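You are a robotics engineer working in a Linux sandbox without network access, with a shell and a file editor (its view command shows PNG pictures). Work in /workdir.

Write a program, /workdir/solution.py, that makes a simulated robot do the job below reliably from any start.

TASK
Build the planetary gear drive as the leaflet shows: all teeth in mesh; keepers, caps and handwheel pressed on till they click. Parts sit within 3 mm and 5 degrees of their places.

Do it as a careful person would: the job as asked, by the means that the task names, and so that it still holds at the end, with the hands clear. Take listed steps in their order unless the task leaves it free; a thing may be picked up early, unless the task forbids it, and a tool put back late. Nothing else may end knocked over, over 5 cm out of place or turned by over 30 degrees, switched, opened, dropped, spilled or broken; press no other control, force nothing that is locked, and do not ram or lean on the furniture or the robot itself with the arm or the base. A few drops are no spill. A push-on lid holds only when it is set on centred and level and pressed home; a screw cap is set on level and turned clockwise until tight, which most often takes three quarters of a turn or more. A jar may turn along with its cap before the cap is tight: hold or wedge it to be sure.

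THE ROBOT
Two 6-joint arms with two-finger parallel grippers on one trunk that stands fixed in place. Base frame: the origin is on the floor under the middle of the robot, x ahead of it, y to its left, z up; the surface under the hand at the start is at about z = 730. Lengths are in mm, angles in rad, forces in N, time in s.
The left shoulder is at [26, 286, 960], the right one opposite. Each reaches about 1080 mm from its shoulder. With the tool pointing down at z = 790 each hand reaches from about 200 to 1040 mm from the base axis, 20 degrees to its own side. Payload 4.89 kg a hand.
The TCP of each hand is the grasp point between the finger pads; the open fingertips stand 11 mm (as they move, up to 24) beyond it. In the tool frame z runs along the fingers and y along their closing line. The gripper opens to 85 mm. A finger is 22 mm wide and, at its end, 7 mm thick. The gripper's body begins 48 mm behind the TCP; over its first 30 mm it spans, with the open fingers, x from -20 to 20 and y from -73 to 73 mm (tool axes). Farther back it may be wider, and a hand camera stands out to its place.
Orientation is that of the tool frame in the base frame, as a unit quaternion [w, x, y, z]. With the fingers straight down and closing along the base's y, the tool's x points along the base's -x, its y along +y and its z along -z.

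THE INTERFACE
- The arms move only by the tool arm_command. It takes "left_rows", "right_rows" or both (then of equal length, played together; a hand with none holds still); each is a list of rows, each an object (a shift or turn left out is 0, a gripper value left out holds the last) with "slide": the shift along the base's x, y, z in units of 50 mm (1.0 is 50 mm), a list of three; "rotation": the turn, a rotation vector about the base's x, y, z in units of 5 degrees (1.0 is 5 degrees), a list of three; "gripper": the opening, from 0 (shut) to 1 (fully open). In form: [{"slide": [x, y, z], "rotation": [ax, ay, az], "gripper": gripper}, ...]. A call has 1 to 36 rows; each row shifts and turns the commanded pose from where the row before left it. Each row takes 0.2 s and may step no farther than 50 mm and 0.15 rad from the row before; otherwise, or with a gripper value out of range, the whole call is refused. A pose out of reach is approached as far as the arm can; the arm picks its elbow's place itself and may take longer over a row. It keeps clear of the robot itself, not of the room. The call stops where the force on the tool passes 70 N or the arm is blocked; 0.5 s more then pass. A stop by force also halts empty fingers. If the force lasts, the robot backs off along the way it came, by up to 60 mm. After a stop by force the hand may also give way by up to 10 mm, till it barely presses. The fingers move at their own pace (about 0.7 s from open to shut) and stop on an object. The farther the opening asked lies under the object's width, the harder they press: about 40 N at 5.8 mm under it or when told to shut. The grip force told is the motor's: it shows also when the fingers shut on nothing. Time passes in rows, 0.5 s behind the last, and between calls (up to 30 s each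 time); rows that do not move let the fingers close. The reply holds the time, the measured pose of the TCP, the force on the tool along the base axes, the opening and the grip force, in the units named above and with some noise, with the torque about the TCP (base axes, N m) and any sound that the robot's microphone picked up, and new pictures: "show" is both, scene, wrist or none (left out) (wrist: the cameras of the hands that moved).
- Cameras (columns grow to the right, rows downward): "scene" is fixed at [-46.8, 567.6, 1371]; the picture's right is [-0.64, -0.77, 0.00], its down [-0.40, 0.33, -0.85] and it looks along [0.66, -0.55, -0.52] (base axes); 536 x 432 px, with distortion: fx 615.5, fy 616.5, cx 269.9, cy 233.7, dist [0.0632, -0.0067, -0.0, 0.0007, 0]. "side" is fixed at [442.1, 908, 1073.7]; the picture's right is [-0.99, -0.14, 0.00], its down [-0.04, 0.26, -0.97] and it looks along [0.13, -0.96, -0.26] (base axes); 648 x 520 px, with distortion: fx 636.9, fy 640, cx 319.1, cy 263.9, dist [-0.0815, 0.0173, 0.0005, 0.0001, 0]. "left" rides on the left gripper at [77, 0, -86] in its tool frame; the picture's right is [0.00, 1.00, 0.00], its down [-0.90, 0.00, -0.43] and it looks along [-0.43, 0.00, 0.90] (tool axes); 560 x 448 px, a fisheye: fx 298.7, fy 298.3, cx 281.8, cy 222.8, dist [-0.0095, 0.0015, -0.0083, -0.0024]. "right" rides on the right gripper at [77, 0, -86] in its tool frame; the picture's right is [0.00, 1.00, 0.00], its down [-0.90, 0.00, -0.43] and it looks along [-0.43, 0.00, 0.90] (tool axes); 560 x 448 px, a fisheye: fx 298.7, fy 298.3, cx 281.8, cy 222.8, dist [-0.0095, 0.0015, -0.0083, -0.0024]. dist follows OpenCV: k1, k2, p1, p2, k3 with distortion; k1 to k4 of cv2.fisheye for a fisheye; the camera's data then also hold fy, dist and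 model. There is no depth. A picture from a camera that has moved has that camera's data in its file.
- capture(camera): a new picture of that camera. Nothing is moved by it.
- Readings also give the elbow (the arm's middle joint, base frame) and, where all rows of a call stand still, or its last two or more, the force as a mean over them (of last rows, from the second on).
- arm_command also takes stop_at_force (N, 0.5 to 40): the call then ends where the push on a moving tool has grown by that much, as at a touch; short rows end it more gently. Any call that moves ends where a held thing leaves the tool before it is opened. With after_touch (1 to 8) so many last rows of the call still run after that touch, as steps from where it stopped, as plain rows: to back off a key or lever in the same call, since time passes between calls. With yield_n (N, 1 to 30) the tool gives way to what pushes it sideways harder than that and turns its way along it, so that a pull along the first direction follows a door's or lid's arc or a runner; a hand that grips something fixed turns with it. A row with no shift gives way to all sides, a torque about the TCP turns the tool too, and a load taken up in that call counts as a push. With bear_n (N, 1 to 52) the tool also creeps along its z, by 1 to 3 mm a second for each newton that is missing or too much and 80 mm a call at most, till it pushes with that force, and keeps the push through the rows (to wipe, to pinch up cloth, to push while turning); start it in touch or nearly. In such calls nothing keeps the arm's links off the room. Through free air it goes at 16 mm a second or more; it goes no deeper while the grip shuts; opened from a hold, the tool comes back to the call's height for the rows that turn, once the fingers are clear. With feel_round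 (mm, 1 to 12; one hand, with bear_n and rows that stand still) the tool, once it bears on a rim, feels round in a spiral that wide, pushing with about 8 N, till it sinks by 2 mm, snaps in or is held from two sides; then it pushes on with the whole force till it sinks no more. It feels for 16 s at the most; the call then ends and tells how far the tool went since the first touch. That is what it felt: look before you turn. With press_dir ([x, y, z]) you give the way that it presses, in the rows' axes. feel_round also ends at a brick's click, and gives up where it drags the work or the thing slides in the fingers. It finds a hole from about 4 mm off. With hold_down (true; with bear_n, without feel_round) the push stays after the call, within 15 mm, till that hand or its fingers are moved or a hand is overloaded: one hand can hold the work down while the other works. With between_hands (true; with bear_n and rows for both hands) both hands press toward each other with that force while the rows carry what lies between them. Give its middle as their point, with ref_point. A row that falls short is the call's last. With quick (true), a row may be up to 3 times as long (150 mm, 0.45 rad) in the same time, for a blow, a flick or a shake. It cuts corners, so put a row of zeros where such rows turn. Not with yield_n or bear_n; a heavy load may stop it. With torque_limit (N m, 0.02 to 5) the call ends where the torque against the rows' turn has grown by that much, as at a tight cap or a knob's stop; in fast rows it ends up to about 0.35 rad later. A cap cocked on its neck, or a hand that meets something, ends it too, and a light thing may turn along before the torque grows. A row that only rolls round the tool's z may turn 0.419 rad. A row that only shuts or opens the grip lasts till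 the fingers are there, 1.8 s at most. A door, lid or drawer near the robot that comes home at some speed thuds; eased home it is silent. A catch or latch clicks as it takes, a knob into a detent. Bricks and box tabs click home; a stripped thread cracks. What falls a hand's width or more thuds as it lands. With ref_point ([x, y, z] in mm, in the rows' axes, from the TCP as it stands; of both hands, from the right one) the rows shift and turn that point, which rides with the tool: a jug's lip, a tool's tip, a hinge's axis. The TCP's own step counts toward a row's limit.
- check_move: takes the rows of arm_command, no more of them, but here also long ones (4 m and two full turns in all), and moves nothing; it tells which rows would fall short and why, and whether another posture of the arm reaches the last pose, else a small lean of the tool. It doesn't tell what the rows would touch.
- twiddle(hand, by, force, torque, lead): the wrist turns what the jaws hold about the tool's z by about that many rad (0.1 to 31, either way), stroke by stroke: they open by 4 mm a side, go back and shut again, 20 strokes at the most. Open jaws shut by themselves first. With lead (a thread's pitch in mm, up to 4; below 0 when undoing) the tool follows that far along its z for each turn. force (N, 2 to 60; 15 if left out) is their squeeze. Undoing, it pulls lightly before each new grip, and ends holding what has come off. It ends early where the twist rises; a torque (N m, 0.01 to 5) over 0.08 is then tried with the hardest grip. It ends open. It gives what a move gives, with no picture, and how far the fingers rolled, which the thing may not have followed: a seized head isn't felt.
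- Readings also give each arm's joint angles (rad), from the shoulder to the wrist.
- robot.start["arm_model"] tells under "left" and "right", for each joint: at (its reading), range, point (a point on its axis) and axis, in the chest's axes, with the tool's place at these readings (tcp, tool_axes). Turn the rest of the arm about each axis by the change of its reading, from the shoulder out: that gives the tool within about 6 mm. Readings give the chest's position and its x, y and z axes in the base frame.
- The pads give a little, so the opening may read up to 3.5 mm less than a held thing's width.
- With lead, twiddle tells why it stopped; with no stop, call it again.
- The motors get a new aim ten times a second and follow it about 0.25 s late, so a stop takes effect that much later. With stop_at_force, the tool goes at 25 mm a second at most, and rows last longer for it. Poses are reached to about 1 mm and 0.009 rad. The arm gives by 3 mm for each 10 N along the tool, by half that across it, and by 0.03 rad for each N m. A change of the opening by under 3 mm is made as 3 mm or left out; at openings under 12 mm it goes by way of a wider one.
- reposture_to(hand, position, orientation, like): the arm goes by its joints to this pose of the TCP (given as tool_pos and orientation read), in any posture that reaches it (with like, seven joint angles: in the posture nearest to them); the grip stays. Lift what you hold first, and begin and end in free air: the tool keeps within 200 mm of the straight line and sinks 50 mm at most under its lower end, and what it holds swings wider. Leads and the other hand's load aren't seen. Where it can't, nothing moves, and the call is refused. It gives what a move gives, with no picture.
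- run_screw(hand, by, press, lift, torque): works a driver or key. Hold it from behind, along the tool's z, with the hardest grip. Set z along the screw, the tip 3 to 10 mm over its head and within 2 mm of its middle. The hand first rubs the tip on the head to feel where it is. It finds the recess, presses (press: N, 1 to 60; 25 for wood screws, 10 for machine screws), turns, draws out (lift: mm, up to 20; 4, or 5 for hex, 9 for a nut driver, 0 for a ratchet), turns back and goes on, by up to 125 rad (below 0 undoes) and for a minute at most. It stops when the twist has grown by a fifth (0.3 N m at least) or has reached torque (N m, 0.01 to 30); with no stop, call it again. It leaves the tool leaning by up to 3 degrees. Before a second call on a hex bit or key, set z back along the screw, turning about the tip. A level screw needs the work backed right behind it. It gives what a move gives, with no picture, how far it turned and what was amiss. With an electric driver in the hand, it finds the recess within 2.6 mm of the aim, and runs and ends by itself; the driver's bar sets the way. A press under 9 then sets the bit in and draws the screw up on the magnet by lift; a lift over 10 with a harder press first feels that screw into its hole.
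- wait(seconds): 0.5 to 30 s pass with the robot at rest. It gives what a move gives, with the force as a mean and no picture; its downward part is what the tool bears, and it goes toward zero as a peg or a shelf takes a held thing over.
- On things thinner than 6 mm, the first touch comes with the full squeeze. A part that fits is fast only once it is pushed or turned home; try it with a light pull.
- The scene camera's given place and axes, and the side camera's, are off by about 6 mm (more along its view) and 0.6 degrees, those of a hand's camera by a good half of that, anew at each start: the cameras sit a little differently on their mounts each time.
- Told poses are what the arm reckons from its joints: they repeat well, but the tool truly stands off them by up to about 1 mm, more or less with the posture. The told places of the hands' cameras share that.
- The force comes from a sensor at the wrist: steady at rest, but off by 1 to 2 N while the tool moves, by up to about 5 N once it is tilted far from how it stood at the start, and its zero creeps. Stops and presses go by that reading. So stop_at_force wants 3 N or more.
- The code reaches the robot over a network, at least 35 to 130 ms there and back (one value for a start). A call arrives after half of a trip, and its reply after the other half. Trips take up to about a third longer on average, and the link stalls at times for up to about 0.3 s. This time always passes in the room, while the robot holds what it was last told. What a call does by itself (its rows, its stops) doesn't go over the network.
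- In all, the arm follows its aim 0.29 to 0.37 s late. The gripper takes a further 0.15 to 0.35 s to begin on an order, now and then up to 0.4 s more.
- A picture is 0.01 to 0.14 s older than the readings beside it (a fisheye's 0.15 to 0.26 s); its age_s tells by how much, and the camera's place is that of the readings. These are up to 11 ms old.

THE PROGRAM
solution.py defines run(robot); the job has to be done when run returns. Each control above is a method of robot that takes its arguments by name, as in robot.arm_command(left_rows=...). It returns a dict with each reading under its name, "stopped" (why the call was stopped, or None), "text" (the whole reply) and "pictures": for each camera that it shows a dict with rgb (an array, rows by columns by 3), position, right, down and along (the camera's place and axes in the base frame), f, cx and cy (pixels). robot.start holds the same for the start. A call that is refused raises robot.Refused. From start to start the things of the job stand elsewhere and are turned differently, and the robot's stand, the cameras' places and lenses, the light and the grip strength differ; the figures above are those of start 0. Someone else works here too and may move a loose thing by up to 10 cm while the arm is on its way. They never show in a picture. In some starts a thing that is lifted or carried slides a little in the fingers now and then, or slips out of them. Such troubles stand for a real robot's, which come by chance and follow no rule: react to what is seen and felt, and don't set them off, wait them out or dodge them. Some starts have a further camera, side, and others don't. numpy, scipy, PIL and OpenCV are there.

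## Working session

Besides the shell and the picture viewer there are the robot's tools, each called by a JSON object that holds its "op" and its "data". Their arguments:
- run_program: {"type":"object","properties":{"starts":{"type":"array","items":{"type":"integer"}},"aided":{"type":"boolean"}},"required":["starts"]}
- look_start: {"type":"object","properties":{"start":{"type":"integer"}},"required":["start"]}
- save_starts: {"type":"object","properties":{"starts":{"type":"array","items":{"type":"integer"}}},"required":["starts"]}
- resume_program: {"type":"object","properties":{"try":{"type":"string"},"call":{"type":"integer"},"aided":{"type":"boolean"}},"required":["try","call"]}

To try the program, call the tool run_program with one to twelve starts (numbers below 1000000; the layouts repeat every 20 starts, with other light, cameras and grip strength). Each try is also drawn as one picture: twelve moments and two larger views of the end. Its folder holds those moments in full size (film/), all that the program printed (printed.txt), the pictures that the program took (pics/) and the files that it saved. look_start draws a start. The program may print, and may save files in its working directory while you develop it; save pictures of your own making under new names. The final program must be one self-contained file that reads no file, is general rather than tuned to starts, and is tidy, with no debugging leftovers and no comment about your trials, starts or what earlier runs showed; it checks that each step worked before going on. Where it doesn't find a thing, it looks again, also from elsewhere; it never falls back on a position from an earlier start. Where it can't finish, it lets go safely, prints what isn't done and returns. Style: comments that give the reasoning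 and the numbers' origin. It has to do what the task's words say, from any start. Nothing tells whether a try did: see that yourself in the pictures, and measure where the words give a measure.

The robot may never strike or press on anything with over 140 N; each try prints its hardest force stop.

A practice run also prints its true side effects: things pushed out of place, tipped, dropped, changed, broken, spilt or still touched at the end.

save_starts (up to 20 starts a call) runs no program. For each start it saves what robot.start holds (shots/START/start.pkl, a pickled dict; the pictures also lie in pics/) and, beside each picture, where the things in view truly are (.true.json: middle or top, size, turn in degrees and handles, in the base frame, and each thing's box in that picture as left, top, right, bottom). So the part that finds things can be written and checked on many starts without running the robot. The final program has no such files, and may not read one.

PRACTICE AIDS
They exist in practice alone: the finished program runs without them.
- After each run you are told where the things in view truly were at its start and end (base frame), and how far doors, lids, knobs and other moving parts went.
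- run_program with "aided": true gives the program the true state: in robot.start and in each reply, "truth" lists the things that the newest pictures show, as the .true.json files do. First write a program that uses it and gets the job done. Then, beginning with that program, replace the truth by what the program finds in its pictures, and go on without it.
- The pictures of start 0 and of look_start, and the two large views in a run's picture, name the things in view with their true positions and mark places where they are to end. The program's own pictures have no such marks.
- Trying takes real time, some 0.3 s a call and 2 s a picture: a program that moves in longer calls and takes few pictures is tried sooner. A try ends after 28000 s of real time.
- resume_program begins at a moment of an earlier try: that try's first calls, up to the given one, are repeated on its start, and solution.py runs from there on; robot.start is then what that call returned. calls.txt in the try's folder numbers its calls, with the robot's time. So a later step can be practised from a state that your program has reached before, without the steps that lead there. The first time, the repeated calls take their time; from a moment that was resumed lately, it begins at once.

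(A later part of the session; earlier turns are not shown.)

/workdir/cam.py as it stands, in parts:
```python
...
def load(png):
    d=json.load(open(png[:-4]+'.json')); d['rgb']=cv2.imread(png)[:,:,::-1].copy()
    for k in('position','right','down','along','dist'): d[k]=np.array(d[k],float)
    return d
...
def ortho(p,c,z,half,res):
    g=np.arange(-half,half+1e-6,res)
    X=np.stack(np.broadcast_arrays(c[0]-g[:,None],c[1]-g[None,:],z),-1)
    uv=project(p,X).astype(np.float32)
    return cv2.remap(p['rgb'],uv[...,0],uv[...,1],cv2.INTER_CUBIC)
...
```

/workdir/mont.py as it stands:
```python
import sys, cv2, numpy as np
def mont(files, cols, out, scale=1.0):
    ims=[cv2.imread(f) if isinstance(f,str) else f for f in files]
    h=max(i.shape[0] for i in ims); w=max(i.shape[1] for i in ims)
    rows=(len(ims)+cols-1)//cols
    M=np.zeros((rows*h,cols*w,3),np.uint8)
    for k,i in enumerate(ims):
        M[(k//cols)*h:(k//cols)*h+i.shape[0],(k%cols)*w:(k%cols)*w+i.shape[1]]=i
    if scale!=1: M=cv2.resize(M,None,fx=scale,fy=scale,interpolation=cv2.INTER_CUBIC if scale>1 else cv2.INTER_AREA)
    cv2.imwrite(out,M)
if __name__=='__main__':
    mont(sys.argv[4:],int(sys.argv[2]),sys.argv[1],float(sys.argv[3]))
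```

View /workdir/v/a.png

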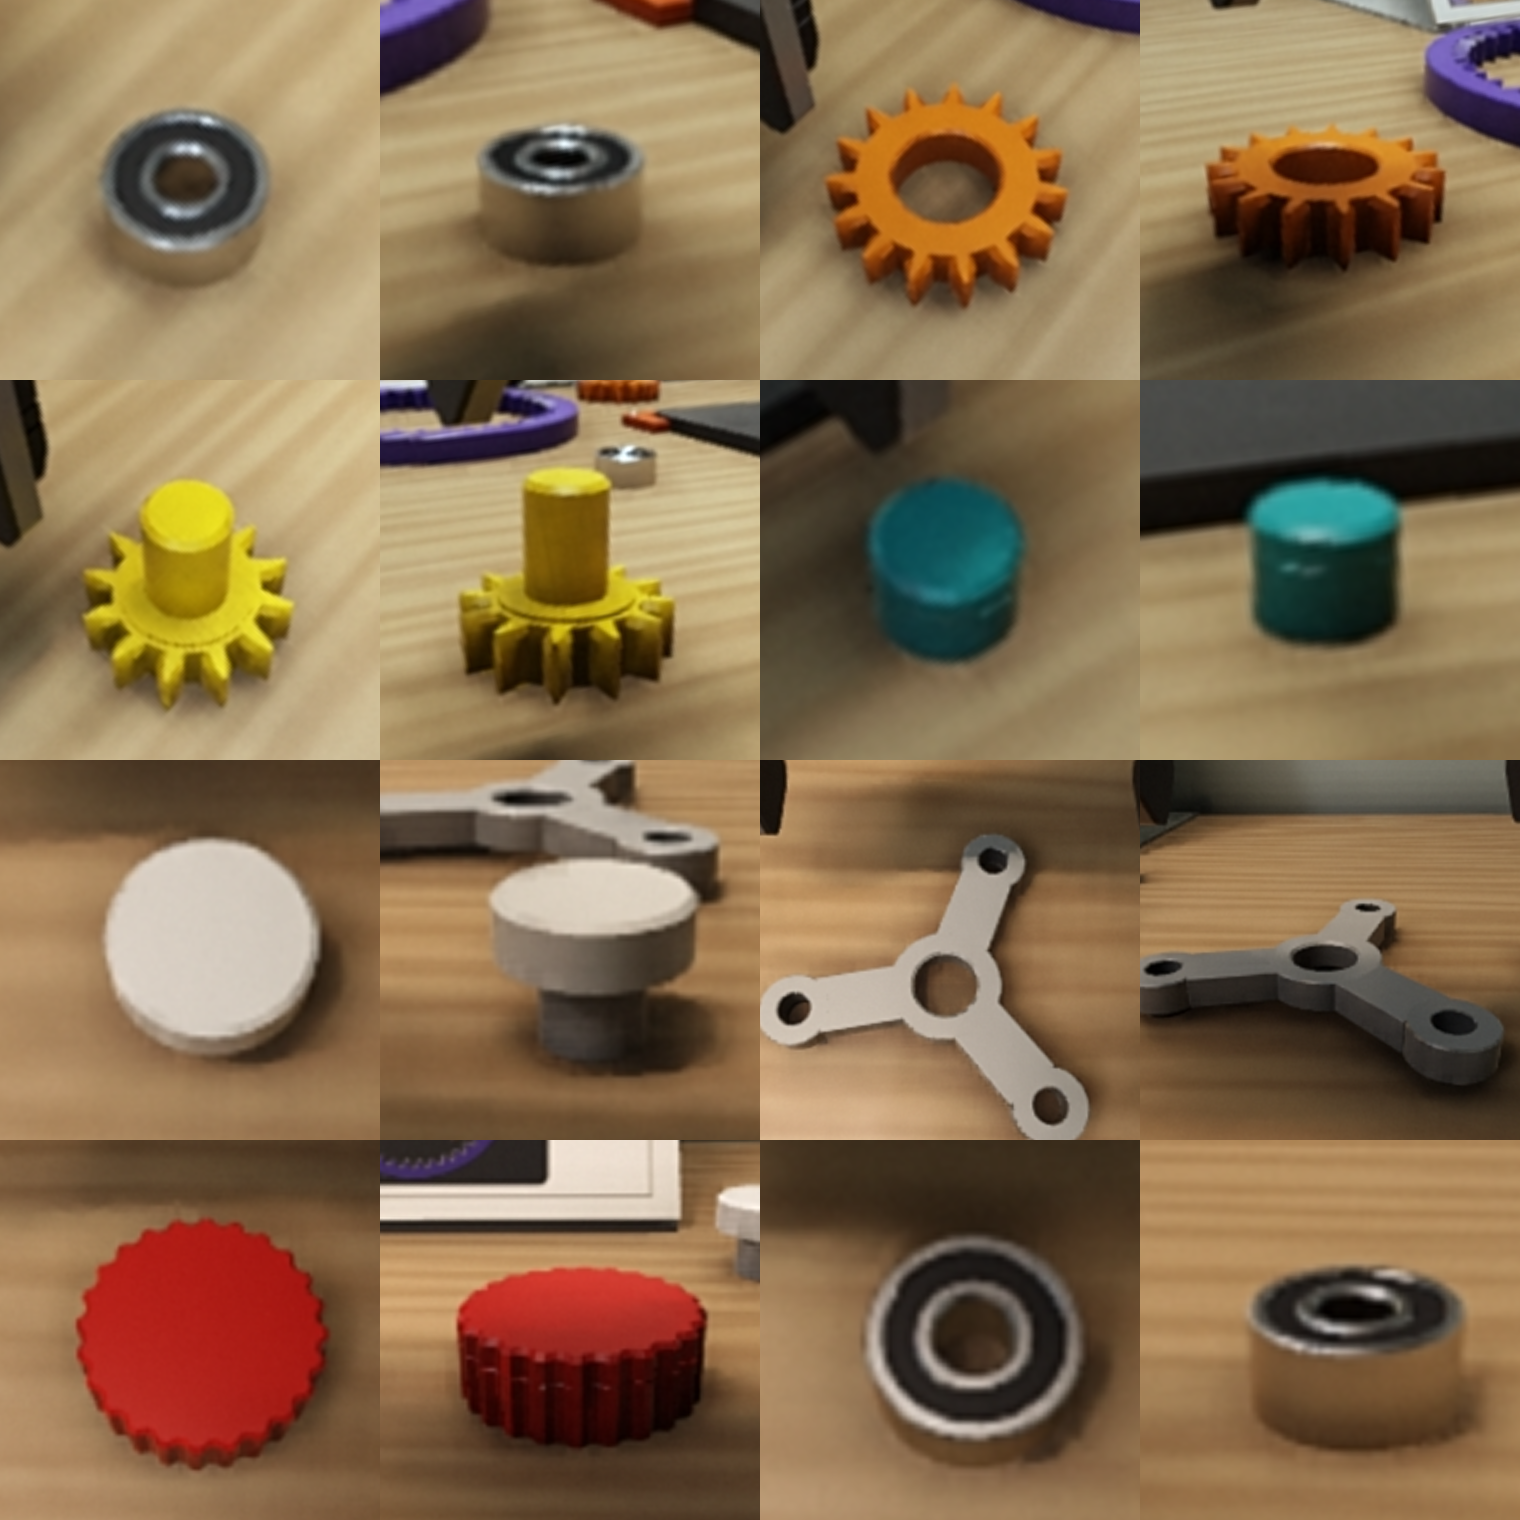

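View /workdir/v/b.png

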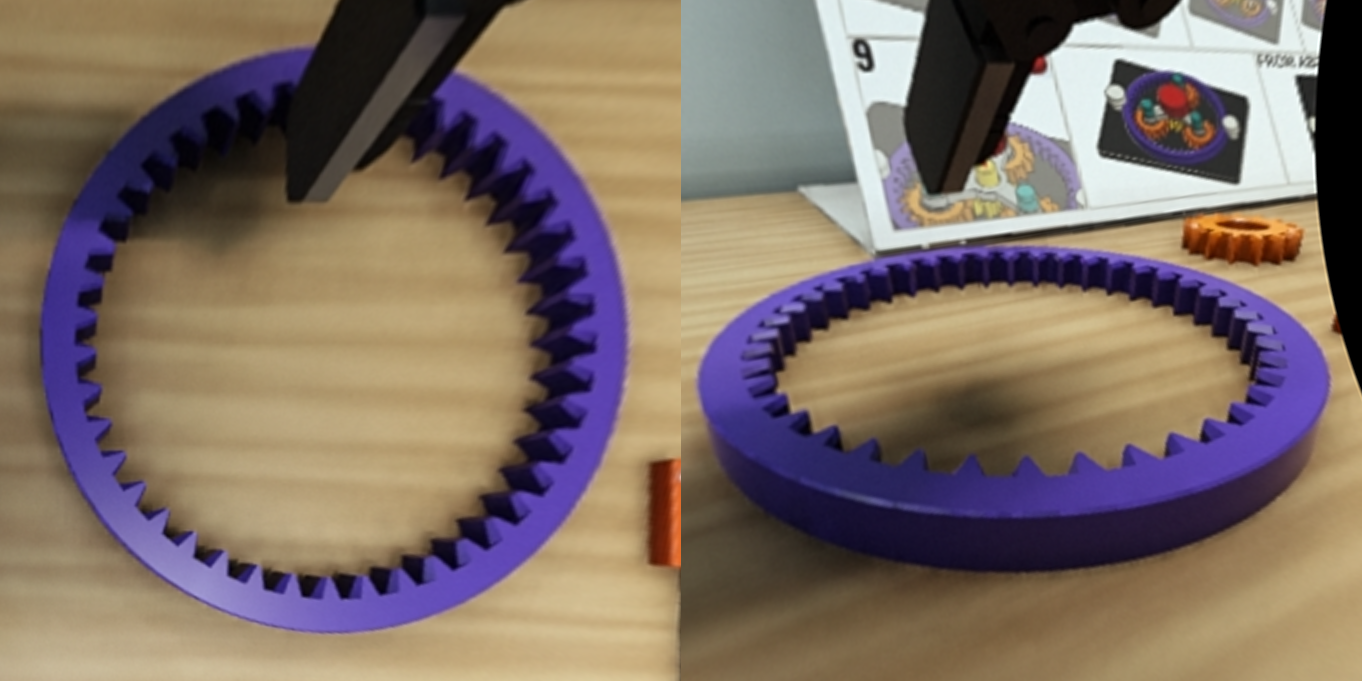

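```bash
cd /workdir; cat > solution.py <<'EOF'
import numpy as np, pickle, time
from scipy.spatial.transform import Rotation as Rot
def quatR(q): return Rot.from_quat([q[1],q[2],q[3],q[0]])
DOWN=Rot.from_matrix(np.diag([-1.,1,-1]))
LOG=[]
class A:
    def __init__(s,robot):
        s.r=robot; s.last=robot.start
    def pose(s,h): return np.array(s.last[h+'_tool_pos']),quatR(s.last[h+'_orientation'])
    def cmd(s,h,rows,**kw):
        s.last=s.r.arm_command(**{h+'_rows':rows},**kw); return s.last
    def go(s,h,p,R,g=None,step=35,**kw):
        p0,R0=s.pose(h)
        d=np.array(p)-p0; w=(R*R0.inv()).as_rotvec()
        n=int(max(1,np.ceil(np.linalg.norm(d)/step),np.ceil(np.linalg.norm(w)/0.14)))
        row={'slide':list(d/n/50),'rotation':list(np.degrees(w)/n/5)}
        if g is not None: row['gripper']=g
        r=s.cmd(h,[row]*n,**kw)
        s.err(h,p,R,'go')
        return r
    def err(s,h,p,R,tag):
        p1,R1=s.pose(h)
        print(tag,s.last['t'],np.round(p,1),np.round(p1-p,2),np.round(np.degrees((R1*R.inv()).as_rotvec()),2),s.last[h+'_ft_force'],s.last[h+'_gripper_width'],s.last['stopped'])
def run(robot):
    a=A(robot)
    def snap(h):
        r=robot.capture(camera=h)
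        if not LOG: print(r.keys(), r['text'])
        LOG.append((h,dict(a.last),r))
    h='left'
    P=np.array([560,300,850.])
    a.go(h,P,DOWN)
    for i in range(2):
        a.last=robot.wait(seconds=0.5); a.err(h,P,DOWN,'wait')
    for i in range(3): a.go(h,P,DOWN)
    for d in ([0.3,0,0],[0.3,0,0],[0,0.3,0],[0,0.3,0],[0,0,0.3],[0,0,0.3],[-1,0,0],[0,-1,0],[0,0,-1],[0,0,0],[0,0,0]):
        a.cmd(h,[{'slide':list(np.array(d)/50)}]); a.err(h,P,DOWN,'rel %s'%d)
    P=np.array([600,300,775.])
    for g in (1,0.7,0.5,0.3,0.15,0):
        a.go(h,P,DOWN,g)
        a.last=robot.wait(seconds=1); a.err(h,P,DOWN,'wait')
        snap(h)
        r=a.go(h,P-[0,0,45],DOWN,step=2,stop_at_force=4)
        a.last=robot.wait(seconds=0.5); a.err(h,P,DOWN,'wait')
    print(r['text'])
    a.go(h,[600,300,900],DOWN,1)
    C=np.array([620,0,750.])
    for h in('left','right'):
        for yaw,tilt,z,back in((0,0,900,0),(0,0,820,0),(0,0,820,-50),(-45,0,820,0),(-90,0,820,0),(-135,0,820,0),(-90,0,900,0),(45,0,820,0),(90,0,820,0),(135,0,820,0),(90,0,900,0),(0,-25,830,0),(0,25,830,0)):
            R=Rot.from_euler('z',yaw,degrees=True)*Rot.from_euler('y',-tilt,degrees=True)*DOWN
            p=C-R.apply([back,0,z-750])
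            a.go(h,p,R)
            a.last=robot.wait(seconds=0.5); a.err(h,p,R,'wait')
            snap(h)
        a.go(h,[550,380 if h=='left' else -380,950],DOWN)
    pickle.dump(LOG,open('log.pkl','wb'))
EOF
```

```text
(no output)
```

{"op": "run_program", "data": {"starts": [0]}}

```text
start 0: the program ran to its end; ended at 165 s after 128 calls; force stops 0; side effects: none; picture: runs/004_start0/film.png
truly, at the start (base frame, mm): ball bearing middle [614.0, 181.0, 735.0], turned 120.0 degrees; ball bearing middle [763.0, -57.0, 735.0], turned -80.0 degrees; ball bearing middle [479.0, 103.0, 735.0], turned -42.0 degrees; ball bearing middle [447.0, -228.0, 735.0], turned -120.0 degrees; planet gear middle [588.0, -167.0, 736.0], turned 30.0 degrees; planet gear middle [793.0, 72.0, 736.0], turned 77.0 degrees; planet gear middle [716.0, 351.0, 736.0], turned 88.0 degrees; sun gear middle [503.0, 266.0, 747.0], turned 26.0 degrees; ring gear middle [743.0, 213.0, 736.0], turned -100.0 degrees; planet carrier middle [719.0, -325.0, 735.0], turned -111.0 degrees; pin cap middle [515.0, 40.0, 736.0], turned -169.0 degrees; pin cap middle [473.0, 12.0, 736.0], turned -160.0 degrees; pin cap middle [766.0, -233.0, 736.0], turned 82.0 degrees; ribbed handwheel middle [752.0, -168.0, 738.0], turned -95.0 degrees; ring keeper middle [620.0, -332.0, 740.0], turned -124.0 degrees; ring keeper middle [815.0, -217.0, 740.0], turned 174.0 degrees
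truly, at the end (base frame, mm): ball bearing middle [614.0, 181.0, 735.0], turned 120.0 degrees; ball bearing middle [763.0, -57.0, 735.0], turned -80.0 degrees; ball bearing middle [479.0, 103.0, 735.0], turned -42.0 degrees; ball bearing middle [447.0, -228.0, 735.0], turned -120.0 degrees; planet gear middle [588.0, -167.0, 736.0], turned 30.0 degrees; planet gear middle [793.0, 72.0, 736.0], turned 77.0 degrees; planet gear middle [716.0, 351.0, 736.0], turned 88.0 degrees; sun gear middle [503.0, 266.0, 747.0], turned 26.0 degrees; ring gear middle [743.0, 213.0, 736.0], turned -100.0 degrees; planet carrier middle [719.0, -325.0, 735.0], turned -111.0 degrees; pin cap middle [515.0, 40.0, 736.0], turned -169.0 degrees; pin cap middle [473.0, 12.0, 736.0], turned -160.0 degrees; pin cap middle [766.0, -233.0, 736.0], turned 82.0 degrees; ribbed handwheel middle [752.0, -168.0, 738.0], turned -95.0 degrees; ring keeper middle [620.0, -332.0, 740.0], turned -124.0 degrees; ring keeper middle [815.0, -217.0, 740.0], turned 174.0 degrees
0 950] [ 0.2  0.8 -0.3] [0. 0. 0.] [-0.1, -0.7, -0.4] 84.7 None
go 119.2 [620.   0. 900.] [-0.8 -0.5 -0.4] [-0.23  0.11  0.  ] [-0.2, 0.6, -0.7] 85.3 None
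wait 120.3 [620.   0. 900.] [-0.9 -0.8 -0.2] [0. 0. 0.] [0.2, 0.5, -0.3] 85.3 None
go 121.8 [620.   0. 820.] [0.5 0.4 0.3] [0. 0. 0.] [-0.7, 0.0, -0.7] 85.3 None
wait 122.9 [620.   0. 820.] [0.4 0.3 0.3] [0. 0. 0.] [-0.4, -0.1, -0.5] 85.3 None
go 124.2 [570.   0. 820.] [-0.1 -0.2  0.4] [ 0.   -0.11  0.  ] [0.7, 1.0, -0.5] 85.3 None
wait 125.3 [570.   0. 820.] [-0.1 -0.   0.4] [0. 0. 0.] [1.2, 0.5, -0.4] 85.3 None
go 127.4 [620.   0. 820.] [-0.1  0.1 -0.6] [-0.12  0.3   0.08] [-0.1, 0.3, -0.9] 85.3 None
wait 128.6 [620.   0. 820.] [-0.1  0.1 -0.4] [-0.06  0.15  0.23] [0.0, 0.5, -0.8] 85.3 None
go 130.7 [620.   0. 820.] [ 0.2 -0.3 -0.3] [ 0.08 -0.08 -0.16] [-0.2, 0.3, -0.2] 85.3 None
wait 131.8 [620.   0. 820.] [ 0.2 -0.3 -0.2] [ 0.   -0.16 -0.08] [-0.3, 0.4, -0.2] 85.3 None
go 133.9 [620.   0. 820.] [ 0.2  0.5 -0.3] [-0.11 -0.04  0.03] [-0.3, 0.8, -0.1] 85.3 None
wait 135.0 [620.   0. 820.] [ 0.1  0.6 -0.3] [-0.11 -0.04  0.13] [-0.5, 0.8, -0.4] 85.3 None
go 137.1 [620.   0. 900.] [0.2 0.3 0.1] [ 0.08  0.08 -0.16] [0.0, 0.3, -1.1] 85.3 None
wait 138.2 [620.   0. 900.] [0.2 0.4 0. ] [ 0.08  0.08 -0.16] [0.1, 0.2, -1.0] 85.3 None
go 142.5 [620.   0. 820.] [0.4 0.3 0.6] [ 0.3  -0.12  0.03] [-0.2, 0.1, 0.4] 85.3 None
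wait 143.6 [620.   0. 820.] [0.3 0.3 0.6] [ 0.34 -0.23  0.03] [-0.3, 0.2, 0.8] 85.3 None
go 145.7 [620.   0. 820.] [ 0.4 -0.6  0. ] [-0.   -0.16 -0.08] [0.2, 0.1, 0.6] 85.3 None
wait 146.9 [620.   0. 820.] [ 0.6 -0.7  0. ] [-0.   -0.16 -0.08] [0.1, -0.1, 0.3] 85.3 None
go 149.0 [620.   0. 820.] [-0.1  0.4 -0.1] [ 0.11 -0.04 -0.18] [-0.2, 0.0, -0.5] 85.3 None
wait 150.1 [620.   0. 820.] [-0.1  0.3 -0.1] [ 0.06 -0.15 -0.28] [0.2, 0.0, -0.7] 85.3 None
go 152.2 [620.   0. 900.] [-0.4 -0.3  0. ] [-0.24 -0.08  0.32] [-0.1, -0.4, -0.6] 85.3 None
wait 153.3 [620.   0. 900.] [-0.3 -0.3 -0.2] [-0.16 -0.16  0.4 ] [0.1, -0.3, -0.5] 85.3 None
go 156.6 [653.8   0.  822.5] [-0.51 -0.1   0.4 ] [ 0.04 -0.04 -0.36] [-1.1, -0.1, -1.0] 85.3 None
wait 157.7 [653.8   0.  822.5] [-0.61 -0.1   0.4 ] [ 0.04 -0.04 -0.36] [-1.1, 0.1, -0.6] 85.3 None
go 160.0 [586.2   0.  822.5] [ 0.41 -1.1   0.5 ] [ 0.34 -0.07  0.07] [1.8, 0.2, 0.6] 85.3 None
wait 161.2 [586.2   0.  822.5] [ 0.21 -1.1   0.1 ] [0.22 0.04 0.05] [2.1, 0.4, 0.6] 85.3 None
go 164.5 [ 550 -380  950] [-0.3  0.1  0.2] [ 0.11 -0.23  0.34] [0.4, 0.3, -0.4] 85.3 None
```

```bash
cd /workdir; ls runs/004_start0; head -100 runs/004_start0/printed.txt | cut -c1-400
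```

```text
calls.txt
film
film.png
log.pkl
pics
printed.txt
solution.py
go 2.4 [560. 300. 850.] [0.  0.  0.6] [-0.11  0.    0.  ] [-0.5, -0.4, -0.1] 85.3 None
wait 3.5 [560. 300. 850.] [0.  0.  0.5] [0. 0. 0.] [0.0, -0.2, -0.3] 85.3 None
wait 4.6 [560. 300. 850.] [0.  0.  0.5] [0. 0. 0.] [-0.1, -0.7, 0.1] 85.3 None
go 5.6 [560. 300. 850.] [ 0.  -0.1 -0.4] [0. 0. 0.] [0.0, -0.2, -0.1] 85.3 None
go 6.6 [560. 300. 850.] [ 0.  -0.1 -0.4] [0. 0. 0.] [0.0, -0.3, -0.1] 85.3 None
go 7.6 [560. 300. 850.] [ 0.1 -0.1  0.6] [ 0.   -0.11  0.  ] [-0.2, -0.2, 0.2] 85.3 None
rel [0.3, 0, 0] 8.5 [560. 300. 850.] [0.8 0.6 0.7] [0. 0. 0.] [-0.1, -0.7, -0.1] 85.3 None
rel [0.3, 0, 0] 9.5 [560. 300. 850.] [0.8 0.6 0.7] [0. 0. 0.] [-0.2, -0.6, 0.0] 85.3 None
rel [0, 0.3, 0] 10.5 [560. 300. 850.] [0.8 0.6 0.7] [ 0.   -0.11  0.  ] [-0.2, -0.5, 0.2] 85.3 None
rel [0, 0.3, 0] 11.5 [560. 300. 850.] [0.8 0.6 0.7] [ 0.   -0.11  0.  ] [0.1, -0.8, 0.2] 85.3 None
rel [0, 0, 0.3] 12.5 [560. 300. 850.] [0.8 0.6 0.7] [ 0.   -0.11  0.  ] [-0.1, -0.7, 0.2] 85.3 None
rel [0, 0, 0.3] 13.5 [560. 300. 850.] [0.8 0.6 0.7] [0. 0. 0.] [0.1, -0.7, 0.2] 85.3 None
rel [-1, 0, 0] 14.4 [560. 300. 850.] [0.1 1.2 0.7] [ 0.   -0.11  0.  ] [0.0, -0.8, 0.1] 85.3 None
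rel [0, -1, 0] 15.4 [560. 300. 850.] [ 0.1 -0.4  0.7] [0. 0. 0.] [0.0, 0.0, -0.5] 85.3 None
rel [0, 0, -1] 16.4 [560. 300. 850.] [ 0.   0.  -0.3] [0. 0. 0.] [0.0, -0.4, 0.0] 85.3 None
rel [0, 0, 0] 17.4 [560. 300. 850.] [-0.1  0.   0. ] [ 0.   -0.11  0.  ] [0.0, -0.4, -0.4] 85.3 None
rel [0, 0, 0] 18.4 [560. 300. 850.] [-0.1  0.   0. ] [0. 0. 0.] [-0.3, -0.3, -0.5] 85.3 None
go 19.8 [600. 300. 775.] [ 0.5 -0.3 -0.3] [0.   0.11 0.  ] [-0.3, -0.6, 0.1] 85.3 None
wait 21.4 [600. 300. 775.] [ 0.4 -0.3 -0.1] [ 0.   -0.11  0.  ] [-0.6, -0.3, 0.2] 85.3 None
dict_keys(['stopped', 'text', 'taken', 'pictures']) taken
go 26.0 [600. 300. 730.] [ 0.3  0.  11. ] [0. 0. 0.] [0.0, -0.2, 0.2] 85.3 stopped in row 19 (left hand): the force on the tool changed by as much as was asked; the commanded pose now lies on the row's line, as far along as the tool got
wait 27.1 [600. 300. 775.] [  0.3   0.  -34. ] [ 0.   -0.11  0.  ] [-0.3, -0.5, 0.2] 85.3 None
go 28.7 [600. 300. 775.] [-0.4 -0.8  0.2] [ 0.   -0.11  0.  ] [-0.4, -0.5, -0.2] 59.2 None
wait 30.4 [600. 300. 775.] [-0.4 -0.7  0.2] [ 0.   -0.11  0.  ] [-0.3, -0.4, -0.2] 59.2 None
go 34.2 [600. 300. 730.] [-0.1  0.1 19.1] [0. 0. 0.] [0.1, -0.2, 0.6] 59.2 stopped in row 15 (left hand): the force on the tool changed by as much as was asked; the commanded pose now lies on the row's line, as far along as the tool got
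wait 35.3 [600. 300. 775.] [ -0.1   0.1 -25.9] [ 0.   -0.11  0.  ] [0.0, 0.0, 0.5] 59.2 None
go 36.9 [600. 300. 775.] [-0.2  0.2  0.1] [0. 0. 0.] [-0.5, -0.4, -0.9] 42.3 None
wait 38.5 [600. 300. 775.] [-0.2  0.2  0.1] [ 0.   -0.11  0.  ] [-0.1, -0.1, -0.6] 42.3 None
go 42.1 [600. 300. 730.] [ 0.1  0.1 22.6] [0. 0. 0.] [-0.3, -0.6, 0.2] 42.3 stopped in row 14 (left hand): the force on the tool changed by as much as was asked; the commanded pose now lies on the row's line, as far along as the tool got
wait 43.2 [600. 300. 775.] [  0.1   0.1 -22.4] [ 0.   -0.11  0.  ] [-0.4, -0.2, 0.2] 42.3 None
go 44.8 [600. 300. 775.] [-0.2 -0.7 -0.2] [-0.11  0.34  0.  ] [-0.4, -0.2, -0.6] 25.2 None
wait 46.4 [600. 300. 775.] [-0.2 -0.7 -0.2] [-0.11  0.34  0.  ] [-0.2, 0.0, -0.5] 25.2 None
go 49.8 [600. 300. 730.] [-0.1 -0.7 24.1] [0.   0.34 0.  ] [-0.3, -0.2, 0.3] 25.2 stopped in row 13 (left hand): the force on the tool changed by as much as was asked; the commanded pose now lies on the row's line, as far along as the tool got
wait 50.9 [600. 300. 775.] [ -0.1  -0.7 -20.9] [-0.11  0.34  0.  ] [-0.4, 0.1, 0.2] 25.2 None
go 52.6 [600. 300. 775.] [0.2 0.5 0. ] [0.23 0.   0.  ] [-0.3, -0.1, -0.5] 12.5 None
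wait 54.2 [600. 300. 775.] [0.2 0.5 0. ] [0.23 0.   0.  ] [0.2, 0.0, -0.4] 12.5 None
go 57.5 [600. 300. 730.] [ 0.3  0.3 24.6] [0.23 0.   0.  ] [-0.2, -0.2, 0.3] 12.5 stopped in row 13 (left hand): the force on the tool changed by as much as was asked; the commanded pose now lies on the row's line, as far along as the tool got
wait 58.6 [600. 300. 775.] [  0.2   0.3 -20.4] [0.23 0.   0.  ] [-0.2, -0.4, 0.0] 12.5 None
go 60.2 [600. 300. 775.] [-0.4  0.2 -0.2] [-0.34  0.    0.  ] [-0.3, 0.0, -0.2] 0.0 None
wait 61.9 [600. 300. 775.] [-0.4  0.2 -0.2] [-0.34  0.    0.  ] [-0.2, -0.1, -0.3] 0.0 None
go 65.3 [600. 300. 730.] [ 0.   0.4 24. ] [-0.34  0.    0.  ] [-0.6, 0.1, 0.3] 0.0 stopped in row 13 (left hand): the force on the tool changed by as much as was asked; the commanded pose now lies on the row's line, as far along as the tool got
wait 66.4 [600. 300. 775.] [  0.    0.4 -21. ] [-0.34  0.    0.  ] [-0.2, -0.2, 0.0] 0.0 None
t: 65.3
left_tool_pos: [600.0, 300.4, 754.0]
left_orientation: [0.0, 0.0, 1.0, -0.003]
left_ft_force: [-0.6, 0.1, 0.3]
left_moment: [-0.01, -0.08, 0.0]
left_gripper_width: 0.0
left_grip_force: 28.4
left_joint angles: [-0.028, 0.545, 0.0, 2.012, 2.559, 1.566, -0.028]
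left_elbow: [280.8, 419.0, 1323.0]
right_tool_pos: [549.9, -365.5, 1014.0]
right_orientation: [0.0, 0.0, 1.0, 0.0]
right_ft_force: [0.4, -0.3, -0.7]
right_moment: [0.06, 0.06, 0.0]
right_gripper_width: 85.3
right_grip_force: 0.1
right_joint angles: [-0.164, 0.01, 0.0, 1.895, 1.906, 1.571, -0.164]
right_elbow: [65.1, -414.1, 1385.0]
left joints allow a turn about the tool's z of: [2.967, -2.967]
chest position: [-0.1, -0.1, 959.9]
chest axes: [[1.0, 0.0, 0.0], [0.0, 1.0, 0.0], [0.0, 0.0, 1.0]]
stopped in row 13 (left hand): the force on the tool changed by as much as was asked; the commanded pose now lies on the row's line, as far along as the tool got
go 68.2 [600 300 900] [-1.  0.  0.] [ 0.11 -0.46  0.  ] [-0.4, -0.3, -0.4] 84.7 None
go 70.7 [620.   0. 900.] [ 0.  -0.3 -0.6] [0.34 0.23 0.11] [-0.4, -0.2, -0.3] 84.7 None
wait 71.8 [620.   0. 900.] [ 0.1  0.  -0.5] [0.23 0.23 0.11] [-0.1, 0.1, -0.1] 84.7 None
go 73.4 [620.   0. 820.] [ 0.3 -0.1  1. ] [0.   0.   0.11] [0.2, -0.3, -0.4] 84.7 None
wait 74.5 [620.   0. 820.] [ 0.3 -0.2  0.4] [0.   0.   0.11] [0.0, -0.4, -0.3] 84.7 None
go 75.8 [570.   0. 820.] [ 0.4  0.3 -0.4] [ 0.    0.   -0.34] [-0.1, -0.1, -0.8] 84.7 None
wait 76.9 [570.   0. 820.] [ 0.4  0.3 -0.4] [ 0.    0.11 -0.46] [0.0, -0.2, -0.4] 84.7 None
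go 79.0 [620.   0. 820.] [ 0.2 -1.   0.4] [-0.11  0.04  0.08] [-0.3, -0.4, -0.2] 84.7 None
wait 80.1 [620.   0. 820.] [ 0.2 -0.9  0.5] [-0.11  0.04  0.08] [-0.2, -0.2, 0.3] 84.7 None
go 82.2 [620.   0. 820.] [ 0.2 -0.   0.5] [0.08 0.08 0.16] [-0.5, -0.5, -0.1] 84.7 None
wait 83.3 [620.   0. 820.] [ 0.2 -0.   0.6] [0.08 0.08 0.32] [-0.5, -0.3, 0.1] 84.7 None
go 85.4 [620.   0. 820.] [ 0.1 -0.2 -0.4] [0.17 0.19 0.03] [-0.4, -0.3, -0.1] 84.7 None
wait 86.5 [620.   0. 820.] [ 0.1 -0.2 -0.4] [0.11 0.04 0.18] [-0.2, -0.3, -0.1] 84.7 None
go 88.7 [620.   0. 900.] [ 0.   0.  -0.1] [-0.16 -0.32 -0.32] [-0.5, -0.1, -0.4] 84.7 None
wait 89.8 [620.   0. 900.] [ 0.1  0.  -0.2] [-0.08 -0.24 -0.49] [-0.1, -0.4, -0.3] 84.7 None
go 94.1 [620.   0. 820.] [ 0.2 -0.3  0.4] [-0.06 -0.15  0.03] [-0.3, 0.0, -0.2] 84.7 None
wait 95.2 [620.   0. 820.] [ 0.2 -0.3  0.5] [-0.06 -0.15  0.03] [-0.4, 0.0, 0.1] 84.7 None
go 97.3 [620.   0. 820.] [ 0.   0.3 -0.5] [ 0.08 -0.08  0.  ] [-0.3, -0.2, -0.3] 84.7 None
wait 98.4 [620.   0. 820.] [ 0.   0.3 -0.6] [ 0.08 -0.08  0.  ] [-0.3, -0.1, 0.1] 84.7 None
go 100.5 [620.   0. 820.] [ 0.   0.2 -0.5] [-0.26 -0.02  0.44] [-0.1, -0.4, 0.0] 84.7 None
wait 101.6 [620.   0. 820.] [ 0.   0.2 -0.5] [-0.26 -0.02  0.33] [0.0, -0.1, -0.4] 84.7 None
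go 103.7 [620.   0. 900.] [-0.2  0.3  0. ] [ 0.    0.16 -0.08] [-0.3, -0.3, -0.5] 84.7 None
wait 104.8 [620.   0. 900.] [-0.1  0.2  0. ] [0.   0.16 0.  ] [0.0, -0.4, -0.7] 84.7 None
go 108.2 [653.8   0.  822.5] [-0.11 -0.2   0.2 ] [-0.16  0.07 -0.2 ] [-0.2, -0.5, -0.6] 84.7 None
wait 109.3 [653.8   0.  822.5] [-0.11  0.   -0.  ] [-0.14  0.07 -0.09] [-0.5, -0.7, -0.8] 84.7 None
go 111.6 [586.2   0.  822.5] [ 0.31  0.   -0.  ] [-0.2  -0.29 -0.16] [0.7, 0.2, 0.4] 84.7 None
wait 112.7 [586.2   0.  822.5] [0.21 0.1  0.1 ] [-0.06 -0.29 -0.25] [1.1, 0.3, 0.7] 84.7 None
go 116.0 [550 380 950] [ 0.2  0.8 -0.3] [0. 0. 0.] [-0.1, -0.7, -0.4] 84.7 None
go 119.2 [620.   0. 900.] [-0.8 -0.5 -0.4] [-0.23  0.11  0.  ] [-0.2, 0.6, -0.7] 85.3 None
wait 120.3 [620.   0. 900.] [-0.9 -0.8 -0.2] [0. 0. 0.] [0.2, 0.5, -0.3] 85.3 None
go 121.8 [620.   0. 820.] [0.5 0.4 0.3] [0. 0. 0.] [-0.7, 0.0, -0.7] 85.3 None
wait 122.9 [620.   0. 820.] [0.4 0.3 0.3] [0. 0. 0.] [-0.4, -0.1, -0.5] 85.3 None
go 124.2 [570.   0. 820.] [-0.1 -0.2  0.4] [ 0.   -0.11  0.  ] [0.7, 1.0, -0.5] 85.3 None
wait 125.3 [570.   0. 820.] [-0.1 -0.   0.4] [0. 0. 0.] [1.2, 0.5, -0.4] 85.3 None
go 127.4 [620.   0. 820.] [-0.1  0.1 -0.6] [-0.12  0.3   0.08] [-0.1, 0.3, -0.9] 85.3 None
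wait 128.6 [620.   0. 820.] [-0.1  0.1 -0.4] [-0.06  0.15  0.23] [0.0, 0.5, -0.8] 85.3 None
go 130.7 [620.   0. 820.] [ 0.2 -0.3 -0.3] [ 0.08 -0.08 -0.16] [-0.2, 0.3, -0.2] 85.3 None
```

```bash
cd /workdir; python3 - <<'EOF'
import pickle,cv2,numpy as np
from mont import mont
from cam import *
L=pickle.load(open('runs/004_start0/log.pkl','rb'))
print(L[0][2]['pictures'].keys(), L[0][2]['taken'])
P=[r['pictures'][h] for h,_,r in L]
mont([p['rgb'][:,:,::-1] for p in P[:6]],3,'v/a.png',0.8)
mont([ortho(P[i],(620,0),736,130,0.5)[:,:,::-1] for i in (6,7,10,14,17,18)],3,'v/b.png')
EOF
```

```text
dict_keys(['left']) 
```

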